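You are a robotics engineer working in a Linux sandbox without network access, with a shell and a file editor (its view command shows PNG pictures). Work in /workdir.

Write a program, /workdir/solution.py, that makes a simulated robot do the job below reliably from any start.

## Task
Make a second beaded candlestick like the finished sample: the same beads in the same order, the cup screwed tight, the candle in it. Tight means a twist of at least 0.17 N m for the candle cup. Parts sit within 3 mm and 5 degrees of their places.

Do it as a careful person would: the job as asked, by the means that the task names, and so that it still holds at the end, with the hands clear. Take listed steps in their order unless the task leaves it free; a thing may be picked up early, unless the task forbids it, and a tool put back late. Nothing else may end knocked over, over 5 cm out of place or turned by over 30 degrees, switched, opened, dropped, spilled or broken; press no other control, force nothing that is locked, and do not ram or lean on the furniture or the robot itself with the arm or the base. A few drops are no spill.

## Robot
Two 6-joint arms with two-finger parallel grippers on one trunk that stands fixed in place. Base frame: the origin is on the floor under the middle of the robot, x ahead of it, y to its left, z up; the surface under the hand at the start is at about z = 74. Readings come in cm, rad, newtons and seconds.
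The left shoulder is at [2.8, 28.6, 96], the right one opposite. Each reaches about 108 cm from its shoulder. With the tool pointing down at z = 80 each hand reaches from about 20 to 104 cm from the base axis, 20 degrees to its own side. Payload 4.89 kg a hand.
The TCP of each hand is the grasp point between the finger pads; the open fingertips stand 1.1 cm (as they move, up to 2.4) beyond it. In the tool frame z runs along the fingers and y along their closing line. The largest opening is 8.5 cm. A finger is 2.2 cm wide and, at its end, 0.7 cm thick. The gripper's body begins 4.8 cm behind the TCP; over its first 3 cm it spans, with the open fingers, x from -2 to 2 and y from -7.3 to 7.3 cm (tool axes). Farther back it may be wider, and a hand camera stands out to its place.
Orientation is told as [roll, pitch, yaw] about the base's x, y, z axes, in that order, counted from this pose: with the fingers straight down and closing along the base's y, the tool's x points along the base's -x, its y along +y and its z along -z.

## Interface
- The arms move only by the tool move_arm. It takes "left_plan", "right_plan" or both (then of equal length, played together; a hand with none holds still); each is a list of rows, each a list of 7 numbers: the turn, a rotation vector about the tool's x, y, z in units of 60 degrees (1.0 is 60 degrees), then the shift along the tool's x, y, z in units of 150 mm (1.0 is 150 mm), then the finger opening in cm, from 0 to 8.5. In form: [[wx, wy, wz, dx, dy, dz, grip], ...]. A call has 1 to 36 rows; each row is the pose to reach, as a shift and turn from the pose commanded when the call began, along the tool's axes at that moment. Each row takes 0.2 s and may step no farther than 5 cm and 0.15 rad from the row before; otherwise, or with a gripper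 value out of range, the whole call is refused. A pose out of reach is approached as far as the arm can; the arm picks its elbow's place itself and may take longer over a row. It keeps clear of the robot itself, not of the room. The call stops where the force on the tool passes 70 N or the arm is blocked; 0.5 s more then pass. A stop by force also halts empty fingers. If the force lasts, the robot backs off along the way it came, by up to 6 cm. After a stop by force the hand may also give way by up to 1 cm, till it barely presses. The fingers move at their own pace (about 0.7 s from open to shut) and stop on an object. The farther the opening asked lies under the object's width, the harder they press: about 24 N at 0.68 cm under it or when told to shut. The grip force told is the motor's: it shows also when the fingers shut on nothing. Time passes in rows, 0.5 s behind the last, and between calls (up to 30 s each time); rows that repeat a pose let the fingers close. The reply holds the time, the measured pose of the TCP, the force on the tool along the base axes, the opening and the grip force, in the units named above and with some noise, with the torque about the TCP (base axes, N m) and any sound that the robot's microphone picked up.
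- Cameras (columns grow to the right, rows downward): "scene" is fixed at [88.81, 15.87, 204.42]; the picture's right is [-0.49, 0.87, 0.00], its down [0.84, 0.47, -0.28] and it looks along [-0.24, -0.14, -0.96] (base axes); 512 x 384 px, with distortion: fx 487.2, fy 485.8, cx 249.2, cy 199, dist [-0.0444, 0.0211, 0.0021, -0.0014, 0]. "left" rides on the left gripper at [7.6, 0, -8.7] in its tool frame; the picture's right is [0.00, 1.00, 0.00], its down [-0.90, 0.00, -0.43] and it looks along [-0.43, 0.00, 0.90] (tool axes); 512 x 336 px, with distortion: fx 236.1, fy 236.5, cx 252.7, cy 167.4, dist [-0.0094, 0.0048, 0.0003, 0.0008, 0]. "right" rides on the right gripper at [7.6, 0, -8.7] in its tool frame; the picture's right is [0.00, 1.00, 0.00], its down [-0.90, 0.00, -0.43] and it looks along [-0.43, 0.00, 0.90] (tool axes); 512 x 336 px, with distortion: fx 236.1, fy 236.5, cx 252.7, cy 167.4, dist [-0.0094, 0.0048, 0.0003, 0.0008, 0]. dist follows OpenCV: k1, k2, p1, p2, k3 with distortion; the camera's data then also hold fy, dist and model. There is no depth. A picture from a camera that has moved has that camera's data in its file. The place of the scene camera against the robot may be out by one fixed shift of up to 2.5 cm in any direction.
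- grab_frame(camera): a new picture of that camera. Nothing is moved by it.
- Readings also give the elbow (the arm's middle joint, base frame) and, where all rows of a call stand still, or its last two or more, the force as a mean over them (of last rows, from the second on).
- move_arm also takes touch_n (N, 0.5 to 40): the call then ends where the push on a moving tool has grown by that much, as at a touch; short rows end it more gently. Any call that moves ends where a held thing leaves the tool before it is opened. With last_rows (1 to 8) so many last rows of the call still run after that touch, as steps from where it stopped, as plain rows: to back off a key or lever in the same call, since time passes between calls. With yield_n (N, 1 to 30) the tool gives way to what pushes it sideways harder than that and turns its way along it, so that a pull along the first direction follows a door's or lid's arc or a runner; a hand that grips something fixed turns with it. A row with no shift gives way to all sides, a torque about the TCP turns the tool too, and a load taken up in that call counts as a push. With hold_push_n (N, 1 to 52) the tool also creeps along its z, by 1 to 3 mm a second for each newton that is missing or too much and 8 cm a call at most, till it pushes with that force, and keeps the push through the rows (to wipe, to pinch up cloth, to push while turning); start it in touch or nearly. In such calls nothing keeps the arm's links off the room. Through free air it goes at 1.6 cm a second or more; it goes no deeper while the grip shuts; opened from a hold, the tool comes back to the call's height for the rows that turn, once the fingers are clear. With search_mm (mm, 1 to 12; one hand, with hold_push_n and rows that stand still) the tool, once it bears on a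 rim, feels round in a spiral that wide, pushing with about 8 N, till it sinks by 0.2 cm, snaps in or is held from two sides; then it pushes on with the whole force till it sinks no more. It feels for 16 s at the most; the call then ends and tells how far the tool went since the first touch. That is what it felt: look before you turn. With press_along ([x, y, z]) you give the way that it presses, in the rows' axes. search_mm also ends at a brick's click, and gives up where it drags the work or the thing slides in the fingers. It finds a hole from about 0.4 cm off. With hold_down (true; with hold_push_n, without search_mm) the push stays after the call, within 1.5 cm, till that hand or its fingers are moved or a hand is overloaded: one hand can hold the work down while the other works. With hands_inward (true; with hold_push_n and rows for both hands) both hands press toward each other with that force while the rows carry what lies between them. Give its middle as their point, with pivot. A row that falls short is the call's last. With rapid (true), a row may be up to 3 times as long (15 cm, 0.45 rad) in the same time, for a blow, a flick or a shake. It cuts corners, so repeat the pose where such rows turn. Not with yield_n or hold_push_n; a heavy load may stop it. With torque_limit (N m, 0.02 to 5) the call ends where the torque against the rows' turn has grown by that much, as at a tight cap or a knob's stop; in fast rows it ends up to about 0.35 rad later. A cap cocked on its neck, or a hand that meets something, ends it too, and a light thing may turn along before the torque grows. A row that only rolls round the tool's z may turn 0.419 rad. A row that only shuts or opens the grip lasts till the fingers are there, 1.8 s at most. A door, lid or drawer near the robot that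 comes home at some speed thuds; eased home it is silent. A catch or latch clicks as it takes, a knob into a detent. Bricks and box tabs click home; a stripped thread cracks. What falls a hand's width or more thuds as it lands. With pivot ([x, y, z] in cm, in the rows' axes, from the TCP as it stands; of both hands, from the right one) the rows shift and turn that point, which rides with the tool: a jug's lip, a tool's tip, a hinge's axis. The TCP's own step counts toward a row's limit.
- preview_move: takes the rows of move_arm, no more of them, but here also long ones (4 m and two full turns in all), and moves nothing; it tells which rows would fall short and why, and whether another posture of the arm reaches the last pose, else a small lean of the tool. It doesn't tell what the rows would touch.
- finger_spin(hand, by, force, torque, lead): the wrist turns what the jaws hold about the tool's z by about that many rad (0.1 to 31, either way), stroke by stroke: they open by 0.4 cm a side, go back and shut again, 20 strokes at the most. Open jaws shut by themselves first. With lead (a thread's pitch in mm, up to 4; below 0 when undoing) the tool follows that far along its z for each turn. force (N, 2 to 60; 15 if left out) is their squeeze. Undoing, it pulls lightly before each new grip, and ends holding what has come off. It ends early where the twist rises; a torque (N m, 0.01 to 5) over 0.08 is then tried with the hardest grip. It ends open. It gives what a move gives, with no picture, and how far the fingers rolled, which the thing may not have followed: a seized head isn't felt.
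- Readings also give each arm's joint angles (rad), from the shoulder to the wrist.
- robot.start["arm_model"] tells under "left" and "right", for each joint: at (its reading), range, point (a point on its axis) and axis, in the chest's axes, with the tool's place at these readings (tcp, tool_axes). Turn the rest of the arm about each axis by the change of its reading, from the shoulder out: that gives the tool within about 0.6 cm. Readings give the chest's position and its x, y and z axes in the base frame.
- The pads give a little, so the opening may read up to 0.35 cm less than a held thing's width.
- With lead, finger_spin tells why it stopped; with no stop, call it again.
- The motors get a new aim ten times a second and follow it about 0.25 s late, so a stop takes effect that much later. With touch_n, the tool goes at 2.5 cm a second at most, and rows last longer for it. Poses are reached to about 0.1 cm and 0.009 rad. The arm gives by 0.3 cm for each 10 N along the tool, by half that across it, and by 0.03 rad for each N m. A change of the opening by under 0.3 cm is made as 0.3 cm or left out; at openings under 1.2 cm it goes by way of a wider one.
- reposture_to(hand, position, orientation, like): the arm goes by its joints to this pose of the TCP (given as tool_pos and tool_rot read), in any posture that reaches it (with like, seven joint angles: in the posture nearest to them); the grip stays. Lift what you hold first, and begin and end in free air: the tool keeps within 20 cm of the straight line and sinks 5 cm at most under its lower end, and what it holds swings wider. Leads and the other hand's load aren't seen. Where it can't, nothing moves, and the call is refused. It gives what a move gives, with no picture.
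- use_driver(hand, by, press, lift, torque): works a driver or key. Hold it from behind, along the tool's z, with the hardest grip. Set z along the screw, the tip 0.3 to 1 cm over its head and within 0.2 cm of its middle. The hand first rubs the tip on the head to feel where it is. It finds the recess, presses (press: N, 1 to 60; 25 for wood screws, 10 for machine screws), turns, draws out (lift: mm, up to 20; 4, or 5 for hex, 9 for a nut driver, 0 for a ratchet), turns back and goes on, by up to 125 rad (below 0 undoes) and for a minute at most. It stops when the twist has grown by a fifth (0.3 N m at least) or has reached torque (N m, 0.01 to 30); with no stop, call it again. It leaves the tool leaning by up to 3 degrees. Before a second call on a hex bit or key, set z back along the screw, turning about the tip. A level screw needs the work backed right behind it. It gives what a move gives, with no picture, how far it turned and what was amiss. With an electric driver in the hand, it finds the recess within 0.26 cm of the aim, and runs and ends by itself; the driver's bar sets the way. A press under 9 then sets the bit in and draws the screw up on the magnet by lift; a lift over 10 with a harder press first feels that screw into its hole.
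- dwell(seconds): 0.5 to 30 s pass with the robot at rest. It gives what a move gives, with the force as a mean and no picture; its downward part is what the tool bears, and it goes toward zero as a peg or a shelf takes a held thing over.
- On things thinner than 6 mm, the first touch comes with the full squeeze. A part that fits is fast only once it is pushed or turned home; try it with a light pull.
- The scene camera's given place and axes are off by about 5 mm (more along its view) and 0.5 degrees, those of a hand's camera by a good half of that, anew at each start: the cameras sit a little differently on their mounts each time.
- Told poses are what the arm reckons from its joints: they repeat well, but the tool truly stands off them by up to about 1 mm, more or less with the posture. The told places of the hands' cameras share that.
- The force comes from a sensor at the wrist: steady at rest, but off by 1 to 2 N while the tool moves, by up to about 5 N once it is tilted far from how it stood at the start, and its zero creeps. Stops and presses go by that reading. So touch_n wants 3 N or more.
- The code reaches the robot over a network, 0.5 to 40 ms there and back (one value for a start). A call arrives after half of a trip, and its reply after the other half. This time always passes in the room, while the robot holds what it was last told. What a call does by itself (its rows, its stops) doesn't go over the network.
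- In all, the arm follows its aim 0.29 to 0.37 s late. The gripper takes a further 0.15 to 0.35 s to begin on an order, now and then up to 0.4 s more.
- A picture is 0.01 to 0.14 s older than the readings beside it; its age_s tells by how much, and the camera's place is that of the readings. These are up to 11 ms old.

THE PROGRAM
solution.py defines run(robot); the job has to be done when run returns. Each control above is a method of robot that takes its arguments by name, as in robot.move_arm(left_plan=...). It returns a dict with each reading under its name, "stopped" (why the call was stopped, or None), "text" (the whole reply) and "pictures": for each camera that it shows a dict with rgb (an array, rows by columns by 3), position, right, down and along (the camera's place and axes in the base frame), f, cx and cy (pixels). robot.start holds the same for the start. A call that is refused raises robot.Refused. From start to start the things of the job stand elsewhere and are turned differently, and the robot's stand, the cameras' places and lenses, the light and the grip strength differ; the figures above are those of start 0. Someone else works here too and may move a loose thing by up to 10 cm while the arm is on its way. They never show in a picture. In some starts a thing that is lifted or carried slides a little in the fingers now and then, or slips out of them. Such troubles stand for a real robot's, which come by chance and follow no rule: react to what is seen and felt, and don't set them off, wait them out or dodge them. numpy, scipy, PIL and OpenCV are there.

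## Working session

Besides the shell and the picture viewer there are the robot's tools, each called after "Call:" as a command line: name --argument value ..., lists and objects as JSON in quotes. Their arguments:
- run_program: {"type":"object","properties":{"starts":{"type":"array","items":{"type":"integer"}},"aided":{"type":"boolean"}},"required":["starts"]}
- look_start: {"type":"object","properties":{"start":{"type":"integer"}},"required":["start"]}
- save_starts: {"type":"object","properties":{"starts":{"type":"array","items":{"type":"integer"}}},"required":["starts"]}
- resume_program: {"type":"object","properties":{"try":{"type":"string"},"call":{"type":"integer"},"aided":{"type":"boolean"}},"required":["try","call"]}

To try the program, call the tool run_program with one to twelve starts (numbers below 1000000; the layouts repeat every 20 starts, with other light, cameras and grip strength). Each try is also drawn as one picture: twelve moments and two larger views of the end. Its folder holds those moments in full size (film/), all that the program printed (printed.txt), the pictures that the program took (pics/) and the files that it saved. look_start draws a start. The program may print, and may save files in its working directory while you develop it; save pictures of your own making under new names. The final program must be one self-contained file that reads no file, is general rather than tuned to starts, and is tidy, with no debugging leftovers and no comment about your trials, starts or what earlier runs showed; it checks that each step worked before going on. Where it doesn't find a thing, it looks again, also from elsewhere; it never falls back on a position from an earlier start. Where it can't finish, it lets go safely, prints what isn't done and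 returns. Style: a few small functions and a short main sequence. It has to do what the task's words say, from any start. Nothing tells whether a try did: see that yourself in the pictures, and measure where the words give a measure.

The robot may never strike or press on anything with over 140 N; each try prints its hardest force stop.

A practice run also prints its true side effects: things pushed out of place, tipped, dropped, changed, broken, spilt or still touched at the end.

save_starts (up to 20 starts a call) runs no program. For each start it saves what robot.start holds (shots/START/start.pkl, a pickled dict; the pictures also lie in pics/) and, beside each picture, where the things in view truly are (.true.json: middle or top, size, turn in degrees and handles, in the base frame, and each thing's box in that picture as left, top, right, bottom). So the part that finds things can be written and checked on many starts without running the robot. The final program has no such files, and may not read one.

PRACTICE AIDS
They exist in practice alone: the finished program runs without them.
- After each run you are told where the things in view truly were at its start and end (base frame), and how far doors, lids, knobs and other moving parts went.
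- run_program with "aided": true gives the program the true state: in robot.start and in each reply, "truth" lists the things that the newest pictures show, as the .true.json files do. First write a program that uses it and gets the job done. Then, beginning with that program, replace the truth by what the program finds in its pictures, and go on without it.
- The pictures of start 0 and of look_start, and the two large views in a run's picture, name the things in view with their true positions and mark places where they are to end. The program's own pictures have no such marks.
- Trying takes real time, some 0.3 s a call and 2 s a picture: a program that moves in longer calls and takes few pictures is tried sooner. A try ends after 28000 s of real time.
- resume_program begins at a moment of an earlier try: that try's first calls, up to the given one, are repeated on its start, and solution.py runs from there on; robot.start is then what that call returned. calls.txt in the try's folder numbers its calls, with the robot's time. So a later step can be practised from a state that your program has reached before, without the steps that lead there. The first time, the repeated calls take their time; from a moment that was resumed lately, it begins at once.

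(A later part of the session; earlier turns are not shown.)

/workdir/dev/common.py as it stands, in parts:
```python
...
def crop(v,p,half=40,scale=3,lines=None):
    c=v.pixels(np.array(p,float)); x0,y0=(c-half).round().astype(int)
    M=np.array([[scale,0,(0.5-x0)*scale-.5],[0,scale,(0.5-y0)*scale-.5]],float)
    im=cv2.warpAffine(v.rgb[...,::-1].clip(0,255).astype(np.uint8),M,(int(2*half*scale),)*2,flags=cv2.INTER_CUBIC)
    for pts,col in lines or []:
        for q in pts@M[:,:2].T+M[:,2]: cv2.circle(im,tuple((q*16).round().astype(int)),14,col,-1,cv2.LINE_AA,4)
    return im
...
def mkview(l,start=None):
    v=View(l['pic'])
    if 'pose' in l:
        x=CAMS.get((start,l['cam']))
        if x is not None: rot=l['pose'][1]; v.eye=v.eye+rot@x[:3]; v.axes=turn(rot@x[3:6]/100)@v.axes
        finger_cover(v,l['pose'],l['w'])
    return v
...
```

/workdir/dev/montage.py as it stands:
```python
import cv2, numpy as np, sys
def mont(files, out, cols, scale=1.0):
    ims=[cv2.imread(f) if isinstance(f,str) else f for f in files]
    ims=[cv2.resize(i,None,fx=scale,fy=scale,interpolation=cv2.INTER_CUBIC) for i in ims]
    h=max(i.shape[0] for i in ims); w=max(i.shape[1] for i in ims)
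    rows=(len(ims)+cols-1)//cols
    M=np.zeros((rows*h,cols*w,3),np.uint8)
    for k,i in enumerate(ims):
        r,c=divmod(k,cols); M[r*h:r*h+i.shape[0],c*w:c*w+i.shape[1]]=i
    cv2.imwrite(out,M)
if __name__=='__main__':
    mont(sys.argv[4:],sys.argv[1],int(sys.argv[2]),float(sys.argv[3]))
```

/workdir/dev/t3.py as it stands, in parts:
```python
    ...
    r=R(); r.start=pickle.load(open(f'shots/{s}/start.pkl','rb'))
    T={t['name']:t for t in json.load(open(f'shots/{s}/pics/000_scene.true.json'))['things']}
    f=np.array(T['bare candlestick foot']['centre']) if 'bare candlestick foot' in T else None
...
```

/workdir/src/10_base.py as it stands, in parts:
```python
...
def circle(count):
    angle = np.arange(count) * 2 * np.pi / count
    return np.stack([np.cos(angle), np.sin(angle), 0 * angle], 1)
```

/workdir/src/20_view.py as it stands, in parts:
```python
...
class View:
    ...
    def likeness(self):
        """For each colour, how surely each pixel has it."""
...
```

```bash
cd /workdir && ls dev runs && cat dev/common.py dev/collect.py dev/aided1.py
```

```text
dev:
aided1.py
bundle.py
bundle2.py
bundle_gamma.pkl
bundle_lin.pkl
bundle_log.pkl
cams2.pkl
collect.py
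common.py
exp.py
lib0.py
montage.py
t1.py
t2.py
t3.py
t4.py
t5.py
t6.py
t7.py
t_kin.py

runs:
002_start0
003_start3
004_start3
004_start5
005_start21
005_start47
005_start70
005_start93
006_start100
006_start122
006_start143
006_start166
006_start188
006_start211
006_start232
006_start257
007_start24
007_start28
007_start29
007_start36
008_start28
009_start28
010_start28
import pickle,sys,glob,json,time
sys.path.insert(0,'/workdir/dev')
from montage import mont
for f in sorted(glob.glob('/workdir/src/*.py')): exec(compile(open(f).read(),f,'exec'))
np.set_printoptions(precision=3,suppress=True,linewidth=200)
def crop(v,p,half=40,scale=3,lines=None):
    c=v.pixels(np.array(p,float)); x0,y0=(c-half).round().astype(int)
    M=np.array([[scale,0,(0.5-x0)*scale-.5],[0,scale,(0.5-y0)*scale-.5]],float)
    im=cv2.warpAffine(v.rgb[...,::-1].clip(0,255).astype(np.uint8),M,(int(2*half*scale),)*2,flags=cv2.INTER_CUBIC)
    for pts,col in lines or []:
        for q in pts@M[:,:2].T+M[:,2]: cv2.circle(im,tuple((q*16).round().astype(int)),14,col,-1,cv2.LINE_AA,4)
    return im
def finger_cover(v,pose,w):
    for pts in finger_hulls(w): v.cover(v.clear,pose[0]+pts@pose[1].T)
def finger_hulls(opening):
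    half,tip=opening/2,finger_reach(opening)
    tipbox=[(1.15,half,tip),(1.15,half+.8,tip),(1.15,half,tip-3.8),(1.4,half+2.2,tip-3)]
    link=[(1.4,half+.2,tip-3.8),(1.6,half+2.2,tip-2.8),(2,half/2+5.5,-3.5),(2,7.3,-6),(2,half/2,-4.6)]
    palm=[(2,7,-5.4),(2,-7,-5.4),(2,7,-7),(2,-7,-7)]
    return [np.array([np.multiply(p,(a,s,1)) for p in box for a in(-1,1)]) for s in(-1,1) for box in(tipbox,link)]+[np.array([np.multiply(p,(a,1,1)) for p in palm for a in(-1,1)])]
CAMS=pickle.load(open('/workdir/dev/bundle_lin.pkl','rb'))[0]
def mkview(l,start=None):
    v=View(l['pic'])
    if 'pose' in l:
        x=CAMS.get((start,l['cam']))
        if x is not None: rot=l['pose'][1]; v.eye=v.eye+rot@x[:3]; v.axes=turn(rot@x[3:6]/100)@v.axes
        finger_cover(v,l['pose'],l['w'])
    return v
def tname(t):
    n=t.name
    if n=='cup': return 'candle cup'
    w=n.split()
    return f'small {w[0]} bead' if len(w)>1 and w[1]=='small' else n
def overlay(v,b,half=36,scale=3.5,centre=None):
    pts,sl,e,w=misfit(v,b,b.centre,b.axis,2.5); px=v.pixels(pts)
    return crop(v,b.centre if centre is None else centre,half,scale,[(px[w>.4],(0,255,0)),(px[w<=.4],(0,0,255))])
def own_cal(L):
    out={}
    for cam in('left','right'):
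        ls=[l for l in L if l['cam']==cam and l['tag']=='foot']
        tr=[[t['centre'] for t in l['truth'] if 'bare' in t['name']][0] for l in ls]
        vs=[mkview(l) for l,t in zip(ls,tr) if t==tr[-1]]; st=Stick('foot'); st.centre=spot(vs[0],st,np.array(tr[-1]),12)[0][1]
        out[cam]=calibrate(vs,st)
    return out
def calview(l,cal):
    v=View(l['pic']); v.remount(cal[l['cam']]); finger_cover(v,l['pose'],l['w']); return v
import pickle
LEANS = [(0, 0, 0)] + [np.radians(a) * d for a, n in ((15, 8), (30, 12), (45, 12)) for d in circle(n)]
STANCES = np.array([turn(l) @ turn(UP * np.radians(y)) @ TOOL_DOWN for l in LEANS for y in range(0, 360, 15)])
def run(robot):
    A={n:Arm(robot,n) for n in('left','right')}; log=[]
    T={t['name']:t for t in robot.start['truth']}
    def obst():
        o=[]
        for n,t in T.items():
            x,y,z=t['centre']
            if 'board' in n: continue
            if 'candlestick' in n: o+=[(x,y,5.1,76.4),(x,y,1.9 if 'sample' in n else .4,t['foot_top_z'][1])]
            else: o.append((x,y,t['size'][0]/2,z+t['size'][2]/2))
        return np.array(o)
    def snap(a,tag):
        r=robot.grab_frame(camera=a.name)
        for t in r['truth']: T[t['name']]=t
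        log.append(dict(tag=tag,cam=a.name,pic=dict(r['pictures'][a.name]),truth=r['truth'],pose=a.measured,w=float(a.reading('grip_width'))))
    def look(a,tag,p,local,want=None,w=1.0):
        pos=p-STANCES@np.array(local,float)
        c=a.rate(pos,STANCES,obst(),margin=0.8)
        c+= 3*np.arccos(-STANCES[:,2,2].clip(-1,1)) if want is None else 3*norm(rotvec(STANCES@want.T),axis=1)
        k=np.argmin(c)
        if not np.isfinite(c[k]): print('no view',tag); return
        try: a.travel(pos[k],STANCES[k],obst()); snap(a,tag)
        except Failed as e: print(tag,e)
    foot=np.array(T['bare candlestick foot']['centre'])
    def park(a):
        az=np.arctan2(*(foot-a.base)[1::-1])+a.side*np.radians(50)
        a.travel(a.base+[44*np.cos(az),44*np.sin(az),16],turn(UP*az)@TOOL_DOWN,obst())
    park(A['left']); park(A['right'])
    r=robot.grab_frame(camera='scene'); log.append(dict(tag='scene',cam='scene',pic=dict(r['pictures']['scene']),truth=r['truth']))
    for t in r['truth']: T[t['name']]=t
    for n,a in A.items():
        b=np.array(T['beige bead board' if n=='left' else 'grey bead board']['centre'])
        look(a,'survey',b,[-2,0,33])
        tip=foot+[0,0,9.3]
        for yaw,pitch in ((0,0),(60,0),(-60,0),(0,-30),(0,25)):
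            look(a,'foot',tip,[0,0,4.5],turn(UP*np.radians(yaw))@turn([0,-np.radians(pitch),0])@TOOL_DOWN)
        names=['teal round bead','small yellow bead','pink disc bead','small orange bead','white disc bead'] if n=='left' else ['black disc bead','white barrel bead','purple round bead','candle cup','candle']
        for m in names:
            for local in ([7.6,0,8],[0,0,5.5])+(([2,0,6],) if m in('candle cup','candle') else ()):
                c=np.array(T[m]['centre'])+([0,0,3] if m=='candle' else 0)
                look(a,m,c,local,turn(UP*np.radians(75))@TOOL_DOWN if local[0]==2 else None)
        if n=='right':
            s=np.array(T['finished sample candlestick']['centre'])
            for yaw in (0,-50):
                look(a,'sample',s+[0,0,-2],[-3,0,13],turn(UP*np.radians(yaw))@turn([0,-np.radians(30),0])@TOOL_DOWN)
        park(a)
    pickle.dump(log,open('log.pkl','wb'))
import pickle
ORDER=['black disc bead','teal round bead','small yellow bead','white barrel bead','pink disc bead','purple round bead','small orange bead','white disc bead','candle cup']
YAWS=np.array([turn(UP*np.radians(y))@TOOL_DOWN for y in range(0,360,10)])
def run(robot):
    A={n:Arm(robot,n) for n in('left','right')}; log=[]; out=open('notes.txt','w')
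    T={t['name']:t for t in robot.start['truth']}
    def say(*a): print(*a,file=out,flush=True)
    def obst(skip=()):
        o=[]
        for n,t in T.items():
            x,y,z=t['centre']
            if 'board' in n or n in skip: continue
            if 'candlestick' in n: o+=[(x,y,5.1,76.4),(x,y,1.9,t['foot_top_z'][1])]
            else: o.append((x,y,t['size'][0]/2,z+t['size'][2]/2))
        return np.array(o)
    def snap(a,tag,name=None):
        r=robot.grab_frame(camera=a.name)
        for t in r['truth']: T[t['name']]=t
        log.append(dict(tag=tag,name=name,cam=a.name,pic=dict(r['pictures'][a.name]),truth=r['truth'],pose=a.measured,w=float(a.reading('grip_width'))))
    foot=lambda:np.array(T['bare candlestick foot']['centre'])
    def park(a):
        az=np.arctan2(*(foot()-a.base)[1::-1])+a.side*np.radians(50)
        a.travel(a.base+[44*np.cos(az),44*np.sin(az),16],turn(UP*az)@TOOL_DOWN,obst())
    park(A['left']); park(A['right'])
    r=robot.grab_frame(camera='scene')
    for t in r['truth']: T[t['name']]=t
    last=None
    try:
      for m in ORDER:
        for attempt in range(4):
            t=T[m]; D,_,H=t['size']; c=np.array(t['centre']); cup=m=='candle cup'
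            if cup: D=2.9
            w=D+1.1 if not cup else 4.6
            tipz=max(c[2]-H/2+.2,c[2]-.6) if not cup else c[2]
            p=np.array([c[0],c[1],tipz+finger_reach(D)])
            cost={n:a.rate(np.tile(p,(36,1)),YAWS,obst([m]),w,0.1)+a.rate(np.tile(foot()+[0,0,14],(36,1)),YAWS,obst([m]),w,0.1) for n,a in A.items()}
            n=min(cost,key=lambda n:cost[n].min()); a=A[n]; R=YAWS[np.argsort(cost[n])[attempt*3]]
            if last is not None and last is not a: park(last)
            last=a
            a.travel(p+R@[-7.6,0,-6],R,obst(),w); snap(a,'top',m)
            a.travel(p+UP*4,R,obst(),w); snap(a,'pre',m)
            if norm(np.array(T[m]['centre'])-c)>.15: say(m,'moved'); continue
            a.line(p+UP*1.8); ok=a.line(p,step=.4,touch_n=6,hold=1)
            g=a.grip(0); snap(a,'gripped',m); a.line(a.pos+UP*5,hold=2); snap(a,'lifted',m)
            say(m,n,'down',ok,'width',g)
            if abs(a.reading('grip_width')-D)>.4: a.grip(w); continue
            off=R.T@(c-p)
            cst=a.rate(np.tile(foot()+[0,0,16],(36,1)),YAWS,obst([m]),D,0.5); R=YAWS[np.argmin(cst)]
            a.load=np.array([[*off,1.9]])
            def at(gap): return foot()+UP*(9.25+H/2+gap)-R@off
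            a.travel(at(3)+R@[-7.6,0,0],R,obst([m])); snap(a,'rodtop',m)
            a.travel(at(3),R,obst([m])); snap(a,'rod',m)
            a.load=np.zeros((0,4))
            if abs(a.reading('grip_width')-D)>.4: say('lost'); a.grip(w); continue
            done=False
            for d in [np.zeros(3)]+list(.15*circle(6))+list(.3*circle(10)):
                a.line(at(.4)+d,hold=1); ok=a.line(at(-.45 if cup else -1)+d,step=.15,touch_n=4,hold=1)
                depth=(at(0)-a.measured[0])[2]
                say('  try',d.round(2),ok,round(depth,2),a.reading('force'),a.reading('torque'))
                if ok or depth>.38: done=True; break
                a.line(a.pos+UP*.6)
            if not done: raise Failed('no insertion')
            snap(a,'on',m)
            if cup:
                for k in range(3):
                    r=robot.finger_spin(hand=n,by=31 if k==0 else 12,force=15,torque=0.07,lead=1.0); a.take(r,True); say(r['text']); snap(a,'spun',m)
                    if 'twist' in r['text'] or r['stopped']: break
            else:
                ok=a.line(a.pos-UP*min(4.5,18.55-2.35-sum(T[k]['size'][2] for k in ORDER[:ORDER.index(m)+1])+H-1.3),step=1,touch_n=6,hold=1)
                say('  lower',ok,a.reading('force')); a.grip(w); say('  heard',a.reply.get('heard'))
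                a.line(at(3),hold=2); snap(a,'after',m)
            break
    except Failed as e: print(e)
    pickle.dump(log,open('log.pkl','wb'))
```

```bash
cd /workdir && cat dev/t6.py dev/t7.py; cat shots/0/pics/*scene*.true.json | head -c 3500; ls shots/0 shots/0/pics
```

```text
from common import *
# spot in wide views
rows={}
def test(v,truth,tag):
    T={t['name']:t for t in truth}; beads,cup,candle=kit(); hid=[]
    mid=np.array([62.,5,74])
    ps=spot(v,Stick('f'),mid,60)
    for n in('bare candlestick foot','finished sample candlestick'):
        if n not in T: continue
        c=np.array(T[n]['centre']); c[2]=74; st=Stick(n); st.centre=c
        if 'sample' in n:
            for k in(0,3,6,9,2,4,7,1): st.add(beads[k])
            st.add(cup); st.add(candle)
        hid.append(st)
        if v.at(v.clear,c+circle(8)*5).min()>.5:
            m=[p for p in ps if norm((p[1]-c)[:2])<2]
            rows.setdefault(n,[]).append((m[0][0] if m else 0,max([p[0] for p in ps if min(norm((p[1]-np.array(T[k]['centre']))[:2]) for k in T if 'stick' in k)>3],default=0),tag))
    for b in beads+[cup,candle]:
        if tname(b) not in T: continue
        c=np.array(T[tname(b)]['centre'])
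        if v.at(v.clear,c+circle(8)*2.5).min()<.5: continue
        ps=spot(v,b,mid,60,hid)
        good=[p for p in ps if norm((p[1]-c)[:2])<2]; bad=[p for p in ps if norm((p[1]-c)[:2])>=2 and v.at(cv2.blur(v.likeness['mat'],(61,61)),p[1][None])[0]>.05]
        rows.setdefault(b.name,[]).append((good[0][0] if good else 0,bad[0][0] if bad else 0,tag))
t=time.time();n=0
for d in sorted(glob.glob('runs/006*')):
    for l in pickle.load(open(d+'/log.pkl','rb')):
        if l['tag']=='survey': test(mkview(l),l['truth'],d[-3:]+l['cam'][0]); n+=1
for s in list(range(300,320))+list(range(420,440)):
    st=pickle.load(open(f'shots/{s}/start.pkl','rb'))
    for c in('left','right'):
        l=dict(pic=st['pictures'][c],cam=c,w=8.5,pose=(np.array(st[c+'_tool_pos']),Rotation.from_euler('xyz',st[c+'_tool_rot']).as_matrix()@TOOL_DOWN))
        test(mkview(l),json.load(open(f'shots/{s}/pics/000_{c}.true.json'))['things'],f'{s}{c[0]}'); n+=1
print((time.time()-t)/n)
for k,r in rows.items():
    g=np.array([x[0] for x in r]); b=np.array([x[1] for x in r])
    print(f'{k:28s}',len(r),'good',np.percentile(g,[0,10,50]).round(2),'bad',np.percentile(b,[50,90,100]).round(2),[(x[2],round(float(x[0]),2),round(float(x[1]),2)) for x in r if x[0]<x[1] or x[0]<.3][:7])
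from common import *
rows={}; ims=[]
for d in sorted(glob.glob('runs/006*')):
    s=d[-3:]; L=pickle.load(open(d+'/log.pkl','rb')); beads,cup,candle=kit(); cal=own_cal(L)
    for l in L:
        if l['tag']=='sample':
            v=calview(l,cal); c=np.array([t['centre'] for t in l['truth'] if 'sample' in t['name']][0]); c[2]=74
            t=time.time(); r=read_beads([v],c+np.random.randn(3)*.08,beads)
            st=Stick('m'); sc=[]
            for k in(0,3,6,9,2,4,7,1): sc.append(shown_at([v],beads[k],c+UP*st.seat(beads[k]))); st.add(beads[k])
            if min(sc)<.5 or not r or ''.join(b.name[0] for b in r)!='btywppow': print(s,r and ''.join(b.name[0] for b in r),np.round(sc,2))
    for b in beads+[cup,candle]:
        ls=[l for l in L if l['tag']==tname(b)][:2]
        if len(ls)<2: continue
        tr=[t for t in ls[1]['truth'] if t['name']==tname(b)][0]; c=np.array(tr['centre']); vs=[calview(l,cal) for l in ls]
        t=time.time(); p=spot(vs[0],b,c,6)[0]; b.centre,b.axis=p[1:]
        measure(vs[:1],b,(.4,.4,.3,.1)); one=(b.centre-c,np.degrees(np.arccos(b.axis[2])),borne_out(vs[0],b))
        measure(vs,b,(.3,.3,.3,.1)); tilt=np.degrees(np.arccos(b.axis[2].clip(-1,1))); T=tr['tilt'] if not b.is_bead else min(tr['tilt'],180-tr['tilt'])
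        rows.setdefault(b.name,[]).append((*(b.centre-c),tilt-T,one[1]-T,p[0],one[2],borne_out(vs[0],b),borne_out(vs[1],b),time.time()-t))
        if b.name in('cup','black disc bead'): ims+=[overlay(v,b) for v in vs]
        if abs(tilt-T)>4 or norm(b.centre-c)>.3 or T>5: print('\n',s,b.name,T,round(tilt,1),round(one[1],1),(b.centre-c).round(2),end=' ')
print()
for k,r in rows.items():
    r=np.array(r); print(f'{k:20s}',len(r),'mean',r[:,:3].mean(0).round(2),'rms',np.sqrt((r[:,:5]**2).mean(0)).round(2),'min',r[:,5:9].min(0).round(2),r[:,9].mean().round(2))
mont(ims[8:],'view/a.png',6)
{"time_s": 0.0, "things": [{"name": "bare candlestick foot", "centre": [63.4, -6.4, 83.3], "size": [10.2, 10.2, 18.6], "yaw": 100.0, "tilt": 0, "foot_top_z": [74.0, 92.6], "box": [202, 199, 240, 236]}, {"name": "black disc bead", "centre": [52.6, -14.0, 75.2], "size": [3.8, 3.8, 1.3], "yaw": 26.0, "tilt": 0, "foot_top_z": [74.6, 75.9], "box": [211, 165, 225, 179]}, {"name": "teal round bead", "centre": [91.7, 12.8, 75.2], "size": [2.9, 2.9, 2.5], "yaw": 23.0, "tilt": 0, "foot_top_z": [74.0, 76.5], "box": [225, 341, 236, 354]}, {"name": "small yellow bead", "centre": [71.8, 8.2, 75.5], "size": [2.3, 2.3, 1.9], "yaw": -50.0, "tilt": 0, "foot_top_z": [74.6, 76.5], "box": [248, 266, 257, 274]}, {"name": "white barrel bead", "centre": [54.7, -32.1, 75.3], "size": [2.4, 2.4, 2.6], "yaw": -136.0, "tilt": 0, "foot_top_z": [74.0, 76.6], "box": [154, 144, 163, 153]}, {"name": "pink disc bead", "centre": [85.0, 15.6, 75.0], "size": [3.8, 3.8, 1.3], "yaw": -110.0, "tilt": 14, "foot_top_z": [73.7, 76.2], "box": [246, 322, 260, 338]}, {"name": "purple round bead", "centre": [48.2, -11.3, 75.8], "size": [2.9, 2.9, 2.5], "yaw": 45.0, "tilt": 0, "foot_top_z": [74.6, 77.1], "box": [229, 157, 239, 168]}, {"name":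 "small orange bead", "centre": [84.4, -5.3, 74.9], "size": [2.3, 2.3, 1.9], "yaw": 149.0, "tilt": 180, "foot_top_z": [74.0, 75.9], "box": [180, 283, 189, 291]}, {"name": "white disc bead", "centre": [76.2, 20.7, 75.2], "size": [3.8, 3.8, 1.3], "yaw": -136.0, "tilt": 0, "foot_top_z": [74.6, 75.9], "box": [280, 302, 294, 317]}, {"name": "candle", "centre": [53.0, -26.2, 78.9], "size": [2.1, 2.1, 8.7], "yaw": 45.0, "tilt": 0, "foot_top_z": [74.6, 83.3], "box": [173, 141, 183, 156]}, {"name": "candle cup", "centre": [65.0, -25.4, 75.8], "size": [3.8, 3.8, 3.6], "yaw": -117.0, "tilt": 102, "foot_top_z": [72.8, 78.7], "box": [151, 182, 166, 197]}, {"name": "finished sample candlestick", "centre": [69.2, -31.8, 88.0], "size": [10.2, 10.2, 28.0], "yaw": -148.0, "tilt": 0, "foot_top_z": [74.0, 102.0], "box": [101, 154, 151, 210]}, {"name": "red round bead", "centre": [76.3, 7.0, 75.8], "size": [2.9, 2.9, 2.5], "yaw": 45.0, "tilt": 0, "foot_top_z": [74.6, 77.1], "box": [235, 277, 246, 289]}, {"name": "small green bead", "centre": [48.0, -21.3, 75.5], "size": [2.3, 2.3, 1.9], "yaw": 45.0, "tilt": 0, "foot_top_z": [74.6, 76.5], "box": [200, 142, 208, 151]}, {"name": "beige bead board", "centre": [78.8, 9.5, 74.6], "size": [15.0, 22.0, 1.3], "yaw": -135.0, "tilt": 0, "foot_top_z": [74.0, 75.3], "box": [196, 258, 289, 337]}, {"name": "grey bead board", "centre": [50.6, -18.8, 75.0], "size": [15.0, 22.0, 2.0], "yaw": -135.0, "tilt": 0, "foot_top_z": [74.0, 76.0], "box": [163, 127, 251, 194]}]}shots/0:
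pics
start.pkl

shots/0/pics:
000_left.json
000_left.png
000_left.true.json
000_right.json
000_right.png
000_right.true.json
000_scene.json
000_scene.png
000_scene.true.json
```

View /workdir/start0/pics/000_scene.png

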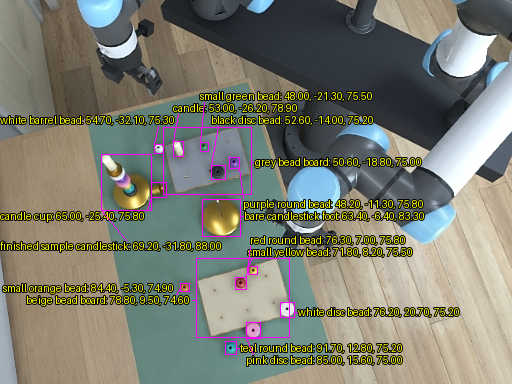

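```bash
cd /workdir && cat > dev/lay.py <<'EOF'
from common import *
ims=[]
COL=dict(black=(0,0,0),teal=(160,160,0),yellow=(0,220,255),white=(255,255,255),pink=(200,150,255),purple=(180,0,130),orange=(0,140,255),red=(0,0,255),green=(0,200,0))
for s in range(20):
    T=json.load(open(f'shots/{s}/pics/000_scene.true.json'))['things']
    im=np.full((300,400,3),150,np.uint8); k=3.0
    P=lambda x,y:(int((72-y)*k),int((110-x)*k))
    for t in sorted(T,key=lambda t:'board' not in t['name']):
        x,y,z=t['centre']; n=t['name']
        if 'board' in n:
            a=np.radians(t['yaw']); R=np.array([[np.cos(a),-np.sin(a)],[np.sin(a),np.cos(a)]])
            pts=np.array([P(*(R@np.array(c)*1+[x,y])) for c in((7.5,11),(7.5,-11),(-7.5,-11),(-7.5,11))]); cv2.fillConvexPoly(im,pts,(120,120,120))
    for t in T:
        x,y,z=t['centre']; n=t['name']
        if 'board' in n: continue
        col=next((c for w,c in COL.items() if w in n),(0,170,200))
        cv2.circle(im,P(x,y),int(t['size'][0]/2*k),col,-1)
        lab={'candle':'K','candle cup':'C','finished sample candlestick':'S','bare candlestick foot':'F'}.get(n,'')
        if 5<t['tilt']<175: lab+=str(t['tilt'])
        cv2.putText(im,lab,P(x,y),0,.4,(255,0,0))
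    for y in(42,-42):
        cv2.circle(im,P(6,y),int(86*k),(80,80,80),1)
    cv2.putText(im,str(s),(5,15),0,.5,(0,0,0)); ims.append(im)
mont(ims,'view/a.png',4)
EOF
python3 dev/lay.py
```

```text
(no output)
```

View /workdir/view/a.png

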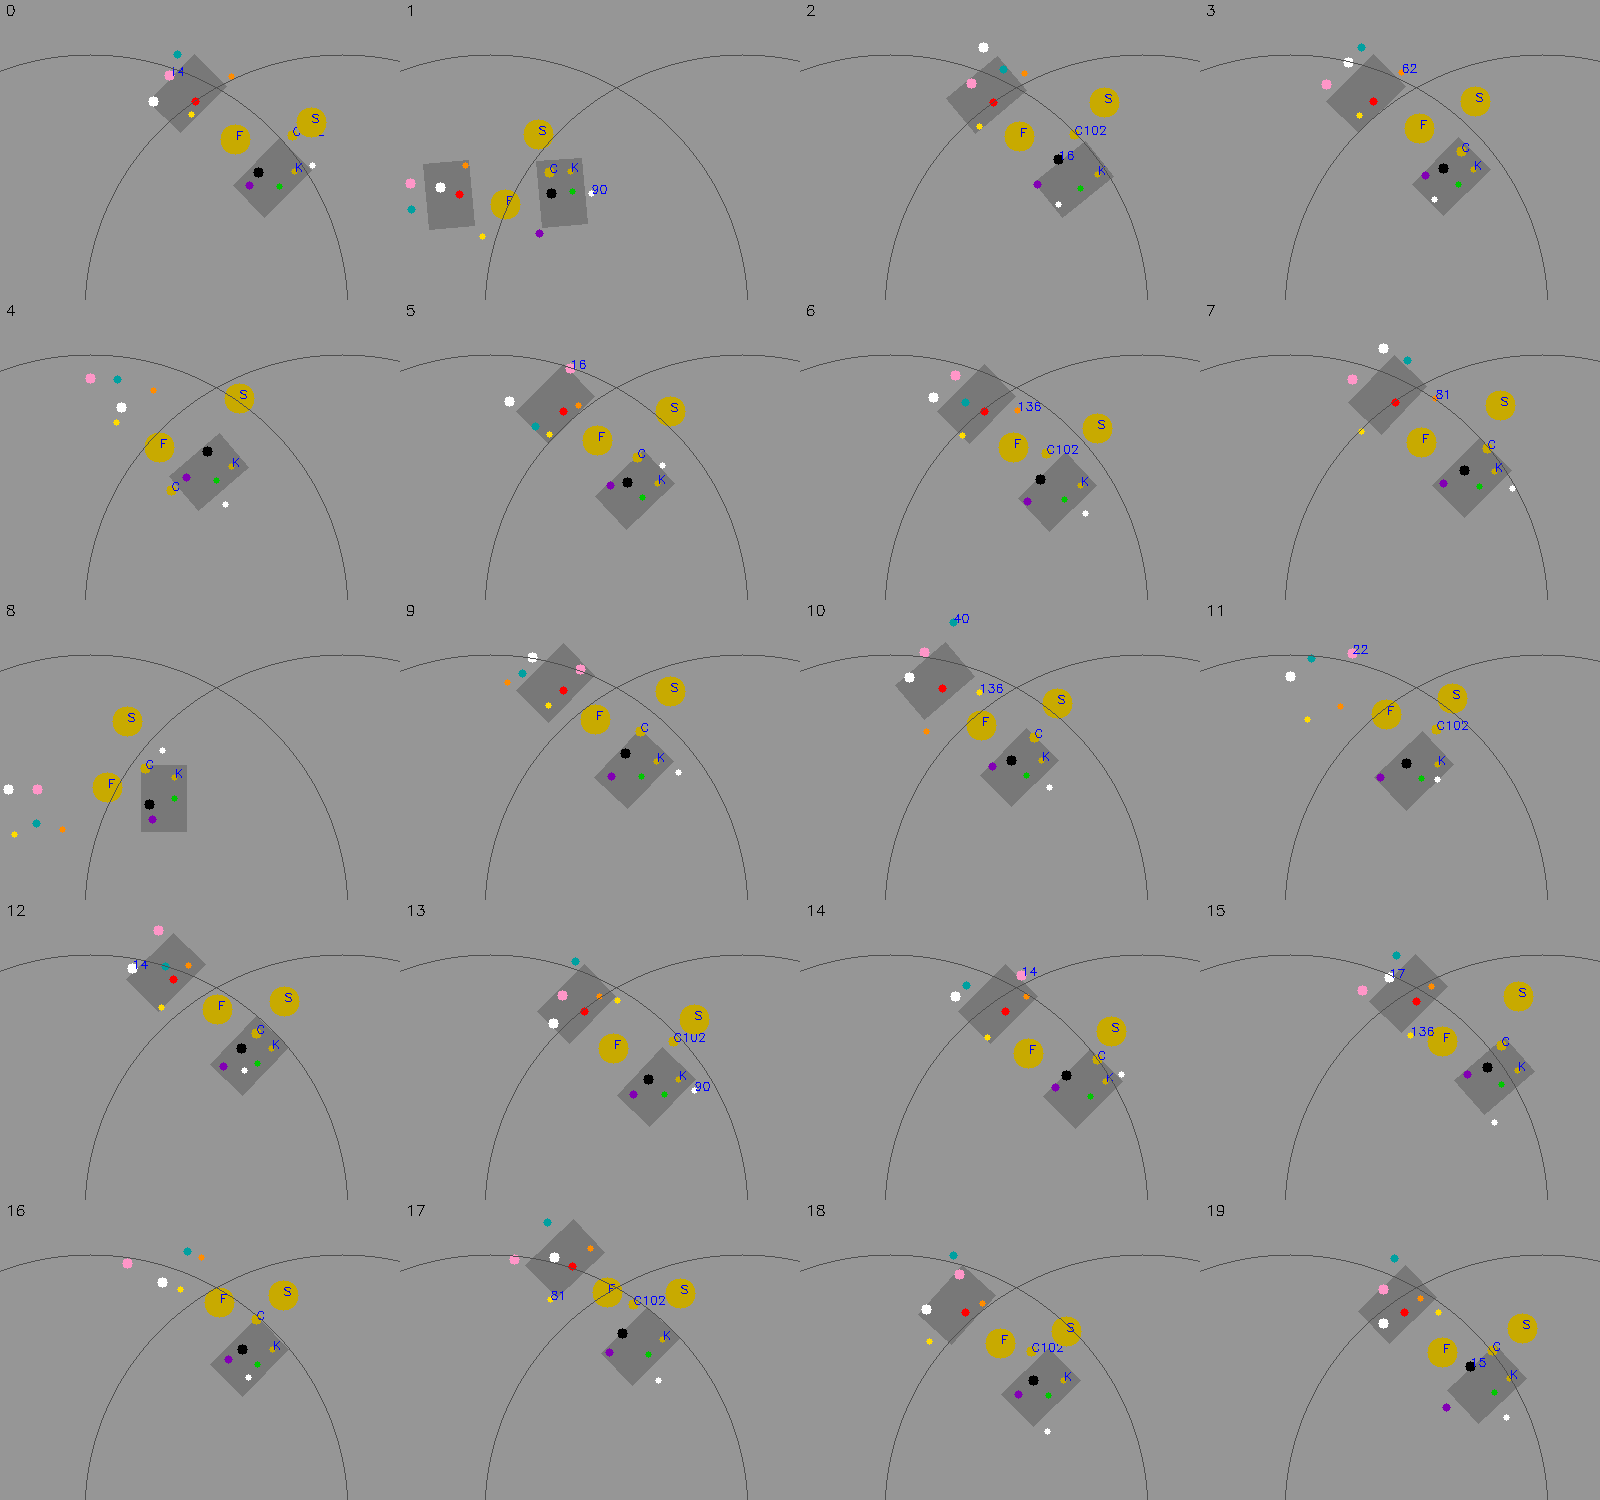

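```bash
cd /workdir && cat > dev/t8.py <<'EOF'
from common import *
ims=[]
for d in sorted(glob.glob('runs/006*'))[:4]:
    L=pickle.load(open(d+'/log.pkl','rb'))
    for tag in('black disc bead','white disc bead'):
        l=[l for l in L if l['tag']==tag][0]; v=mkview(l,int(d[-3:]))
        c=np.array([t['centre'] for t in l['truth'] if t['name']==tag][0])
        ims.append(crop(v,c,90,2))
        g=np.log(cv2.GaussianBlur(v.rgb.sum(2),(0,0),1)+30); r=np.abs(g-cv2.GaussianBlur(g,(0,0),4))
        v.rgb=np.dstack([r*2000,v.likeness['mat']*120,r*2000]); ims.append(crop(v,c,90,2))
mont(ims,'view/a.png',4)
EOF
python3 dev/t8.py
```

```text
(no output)
```

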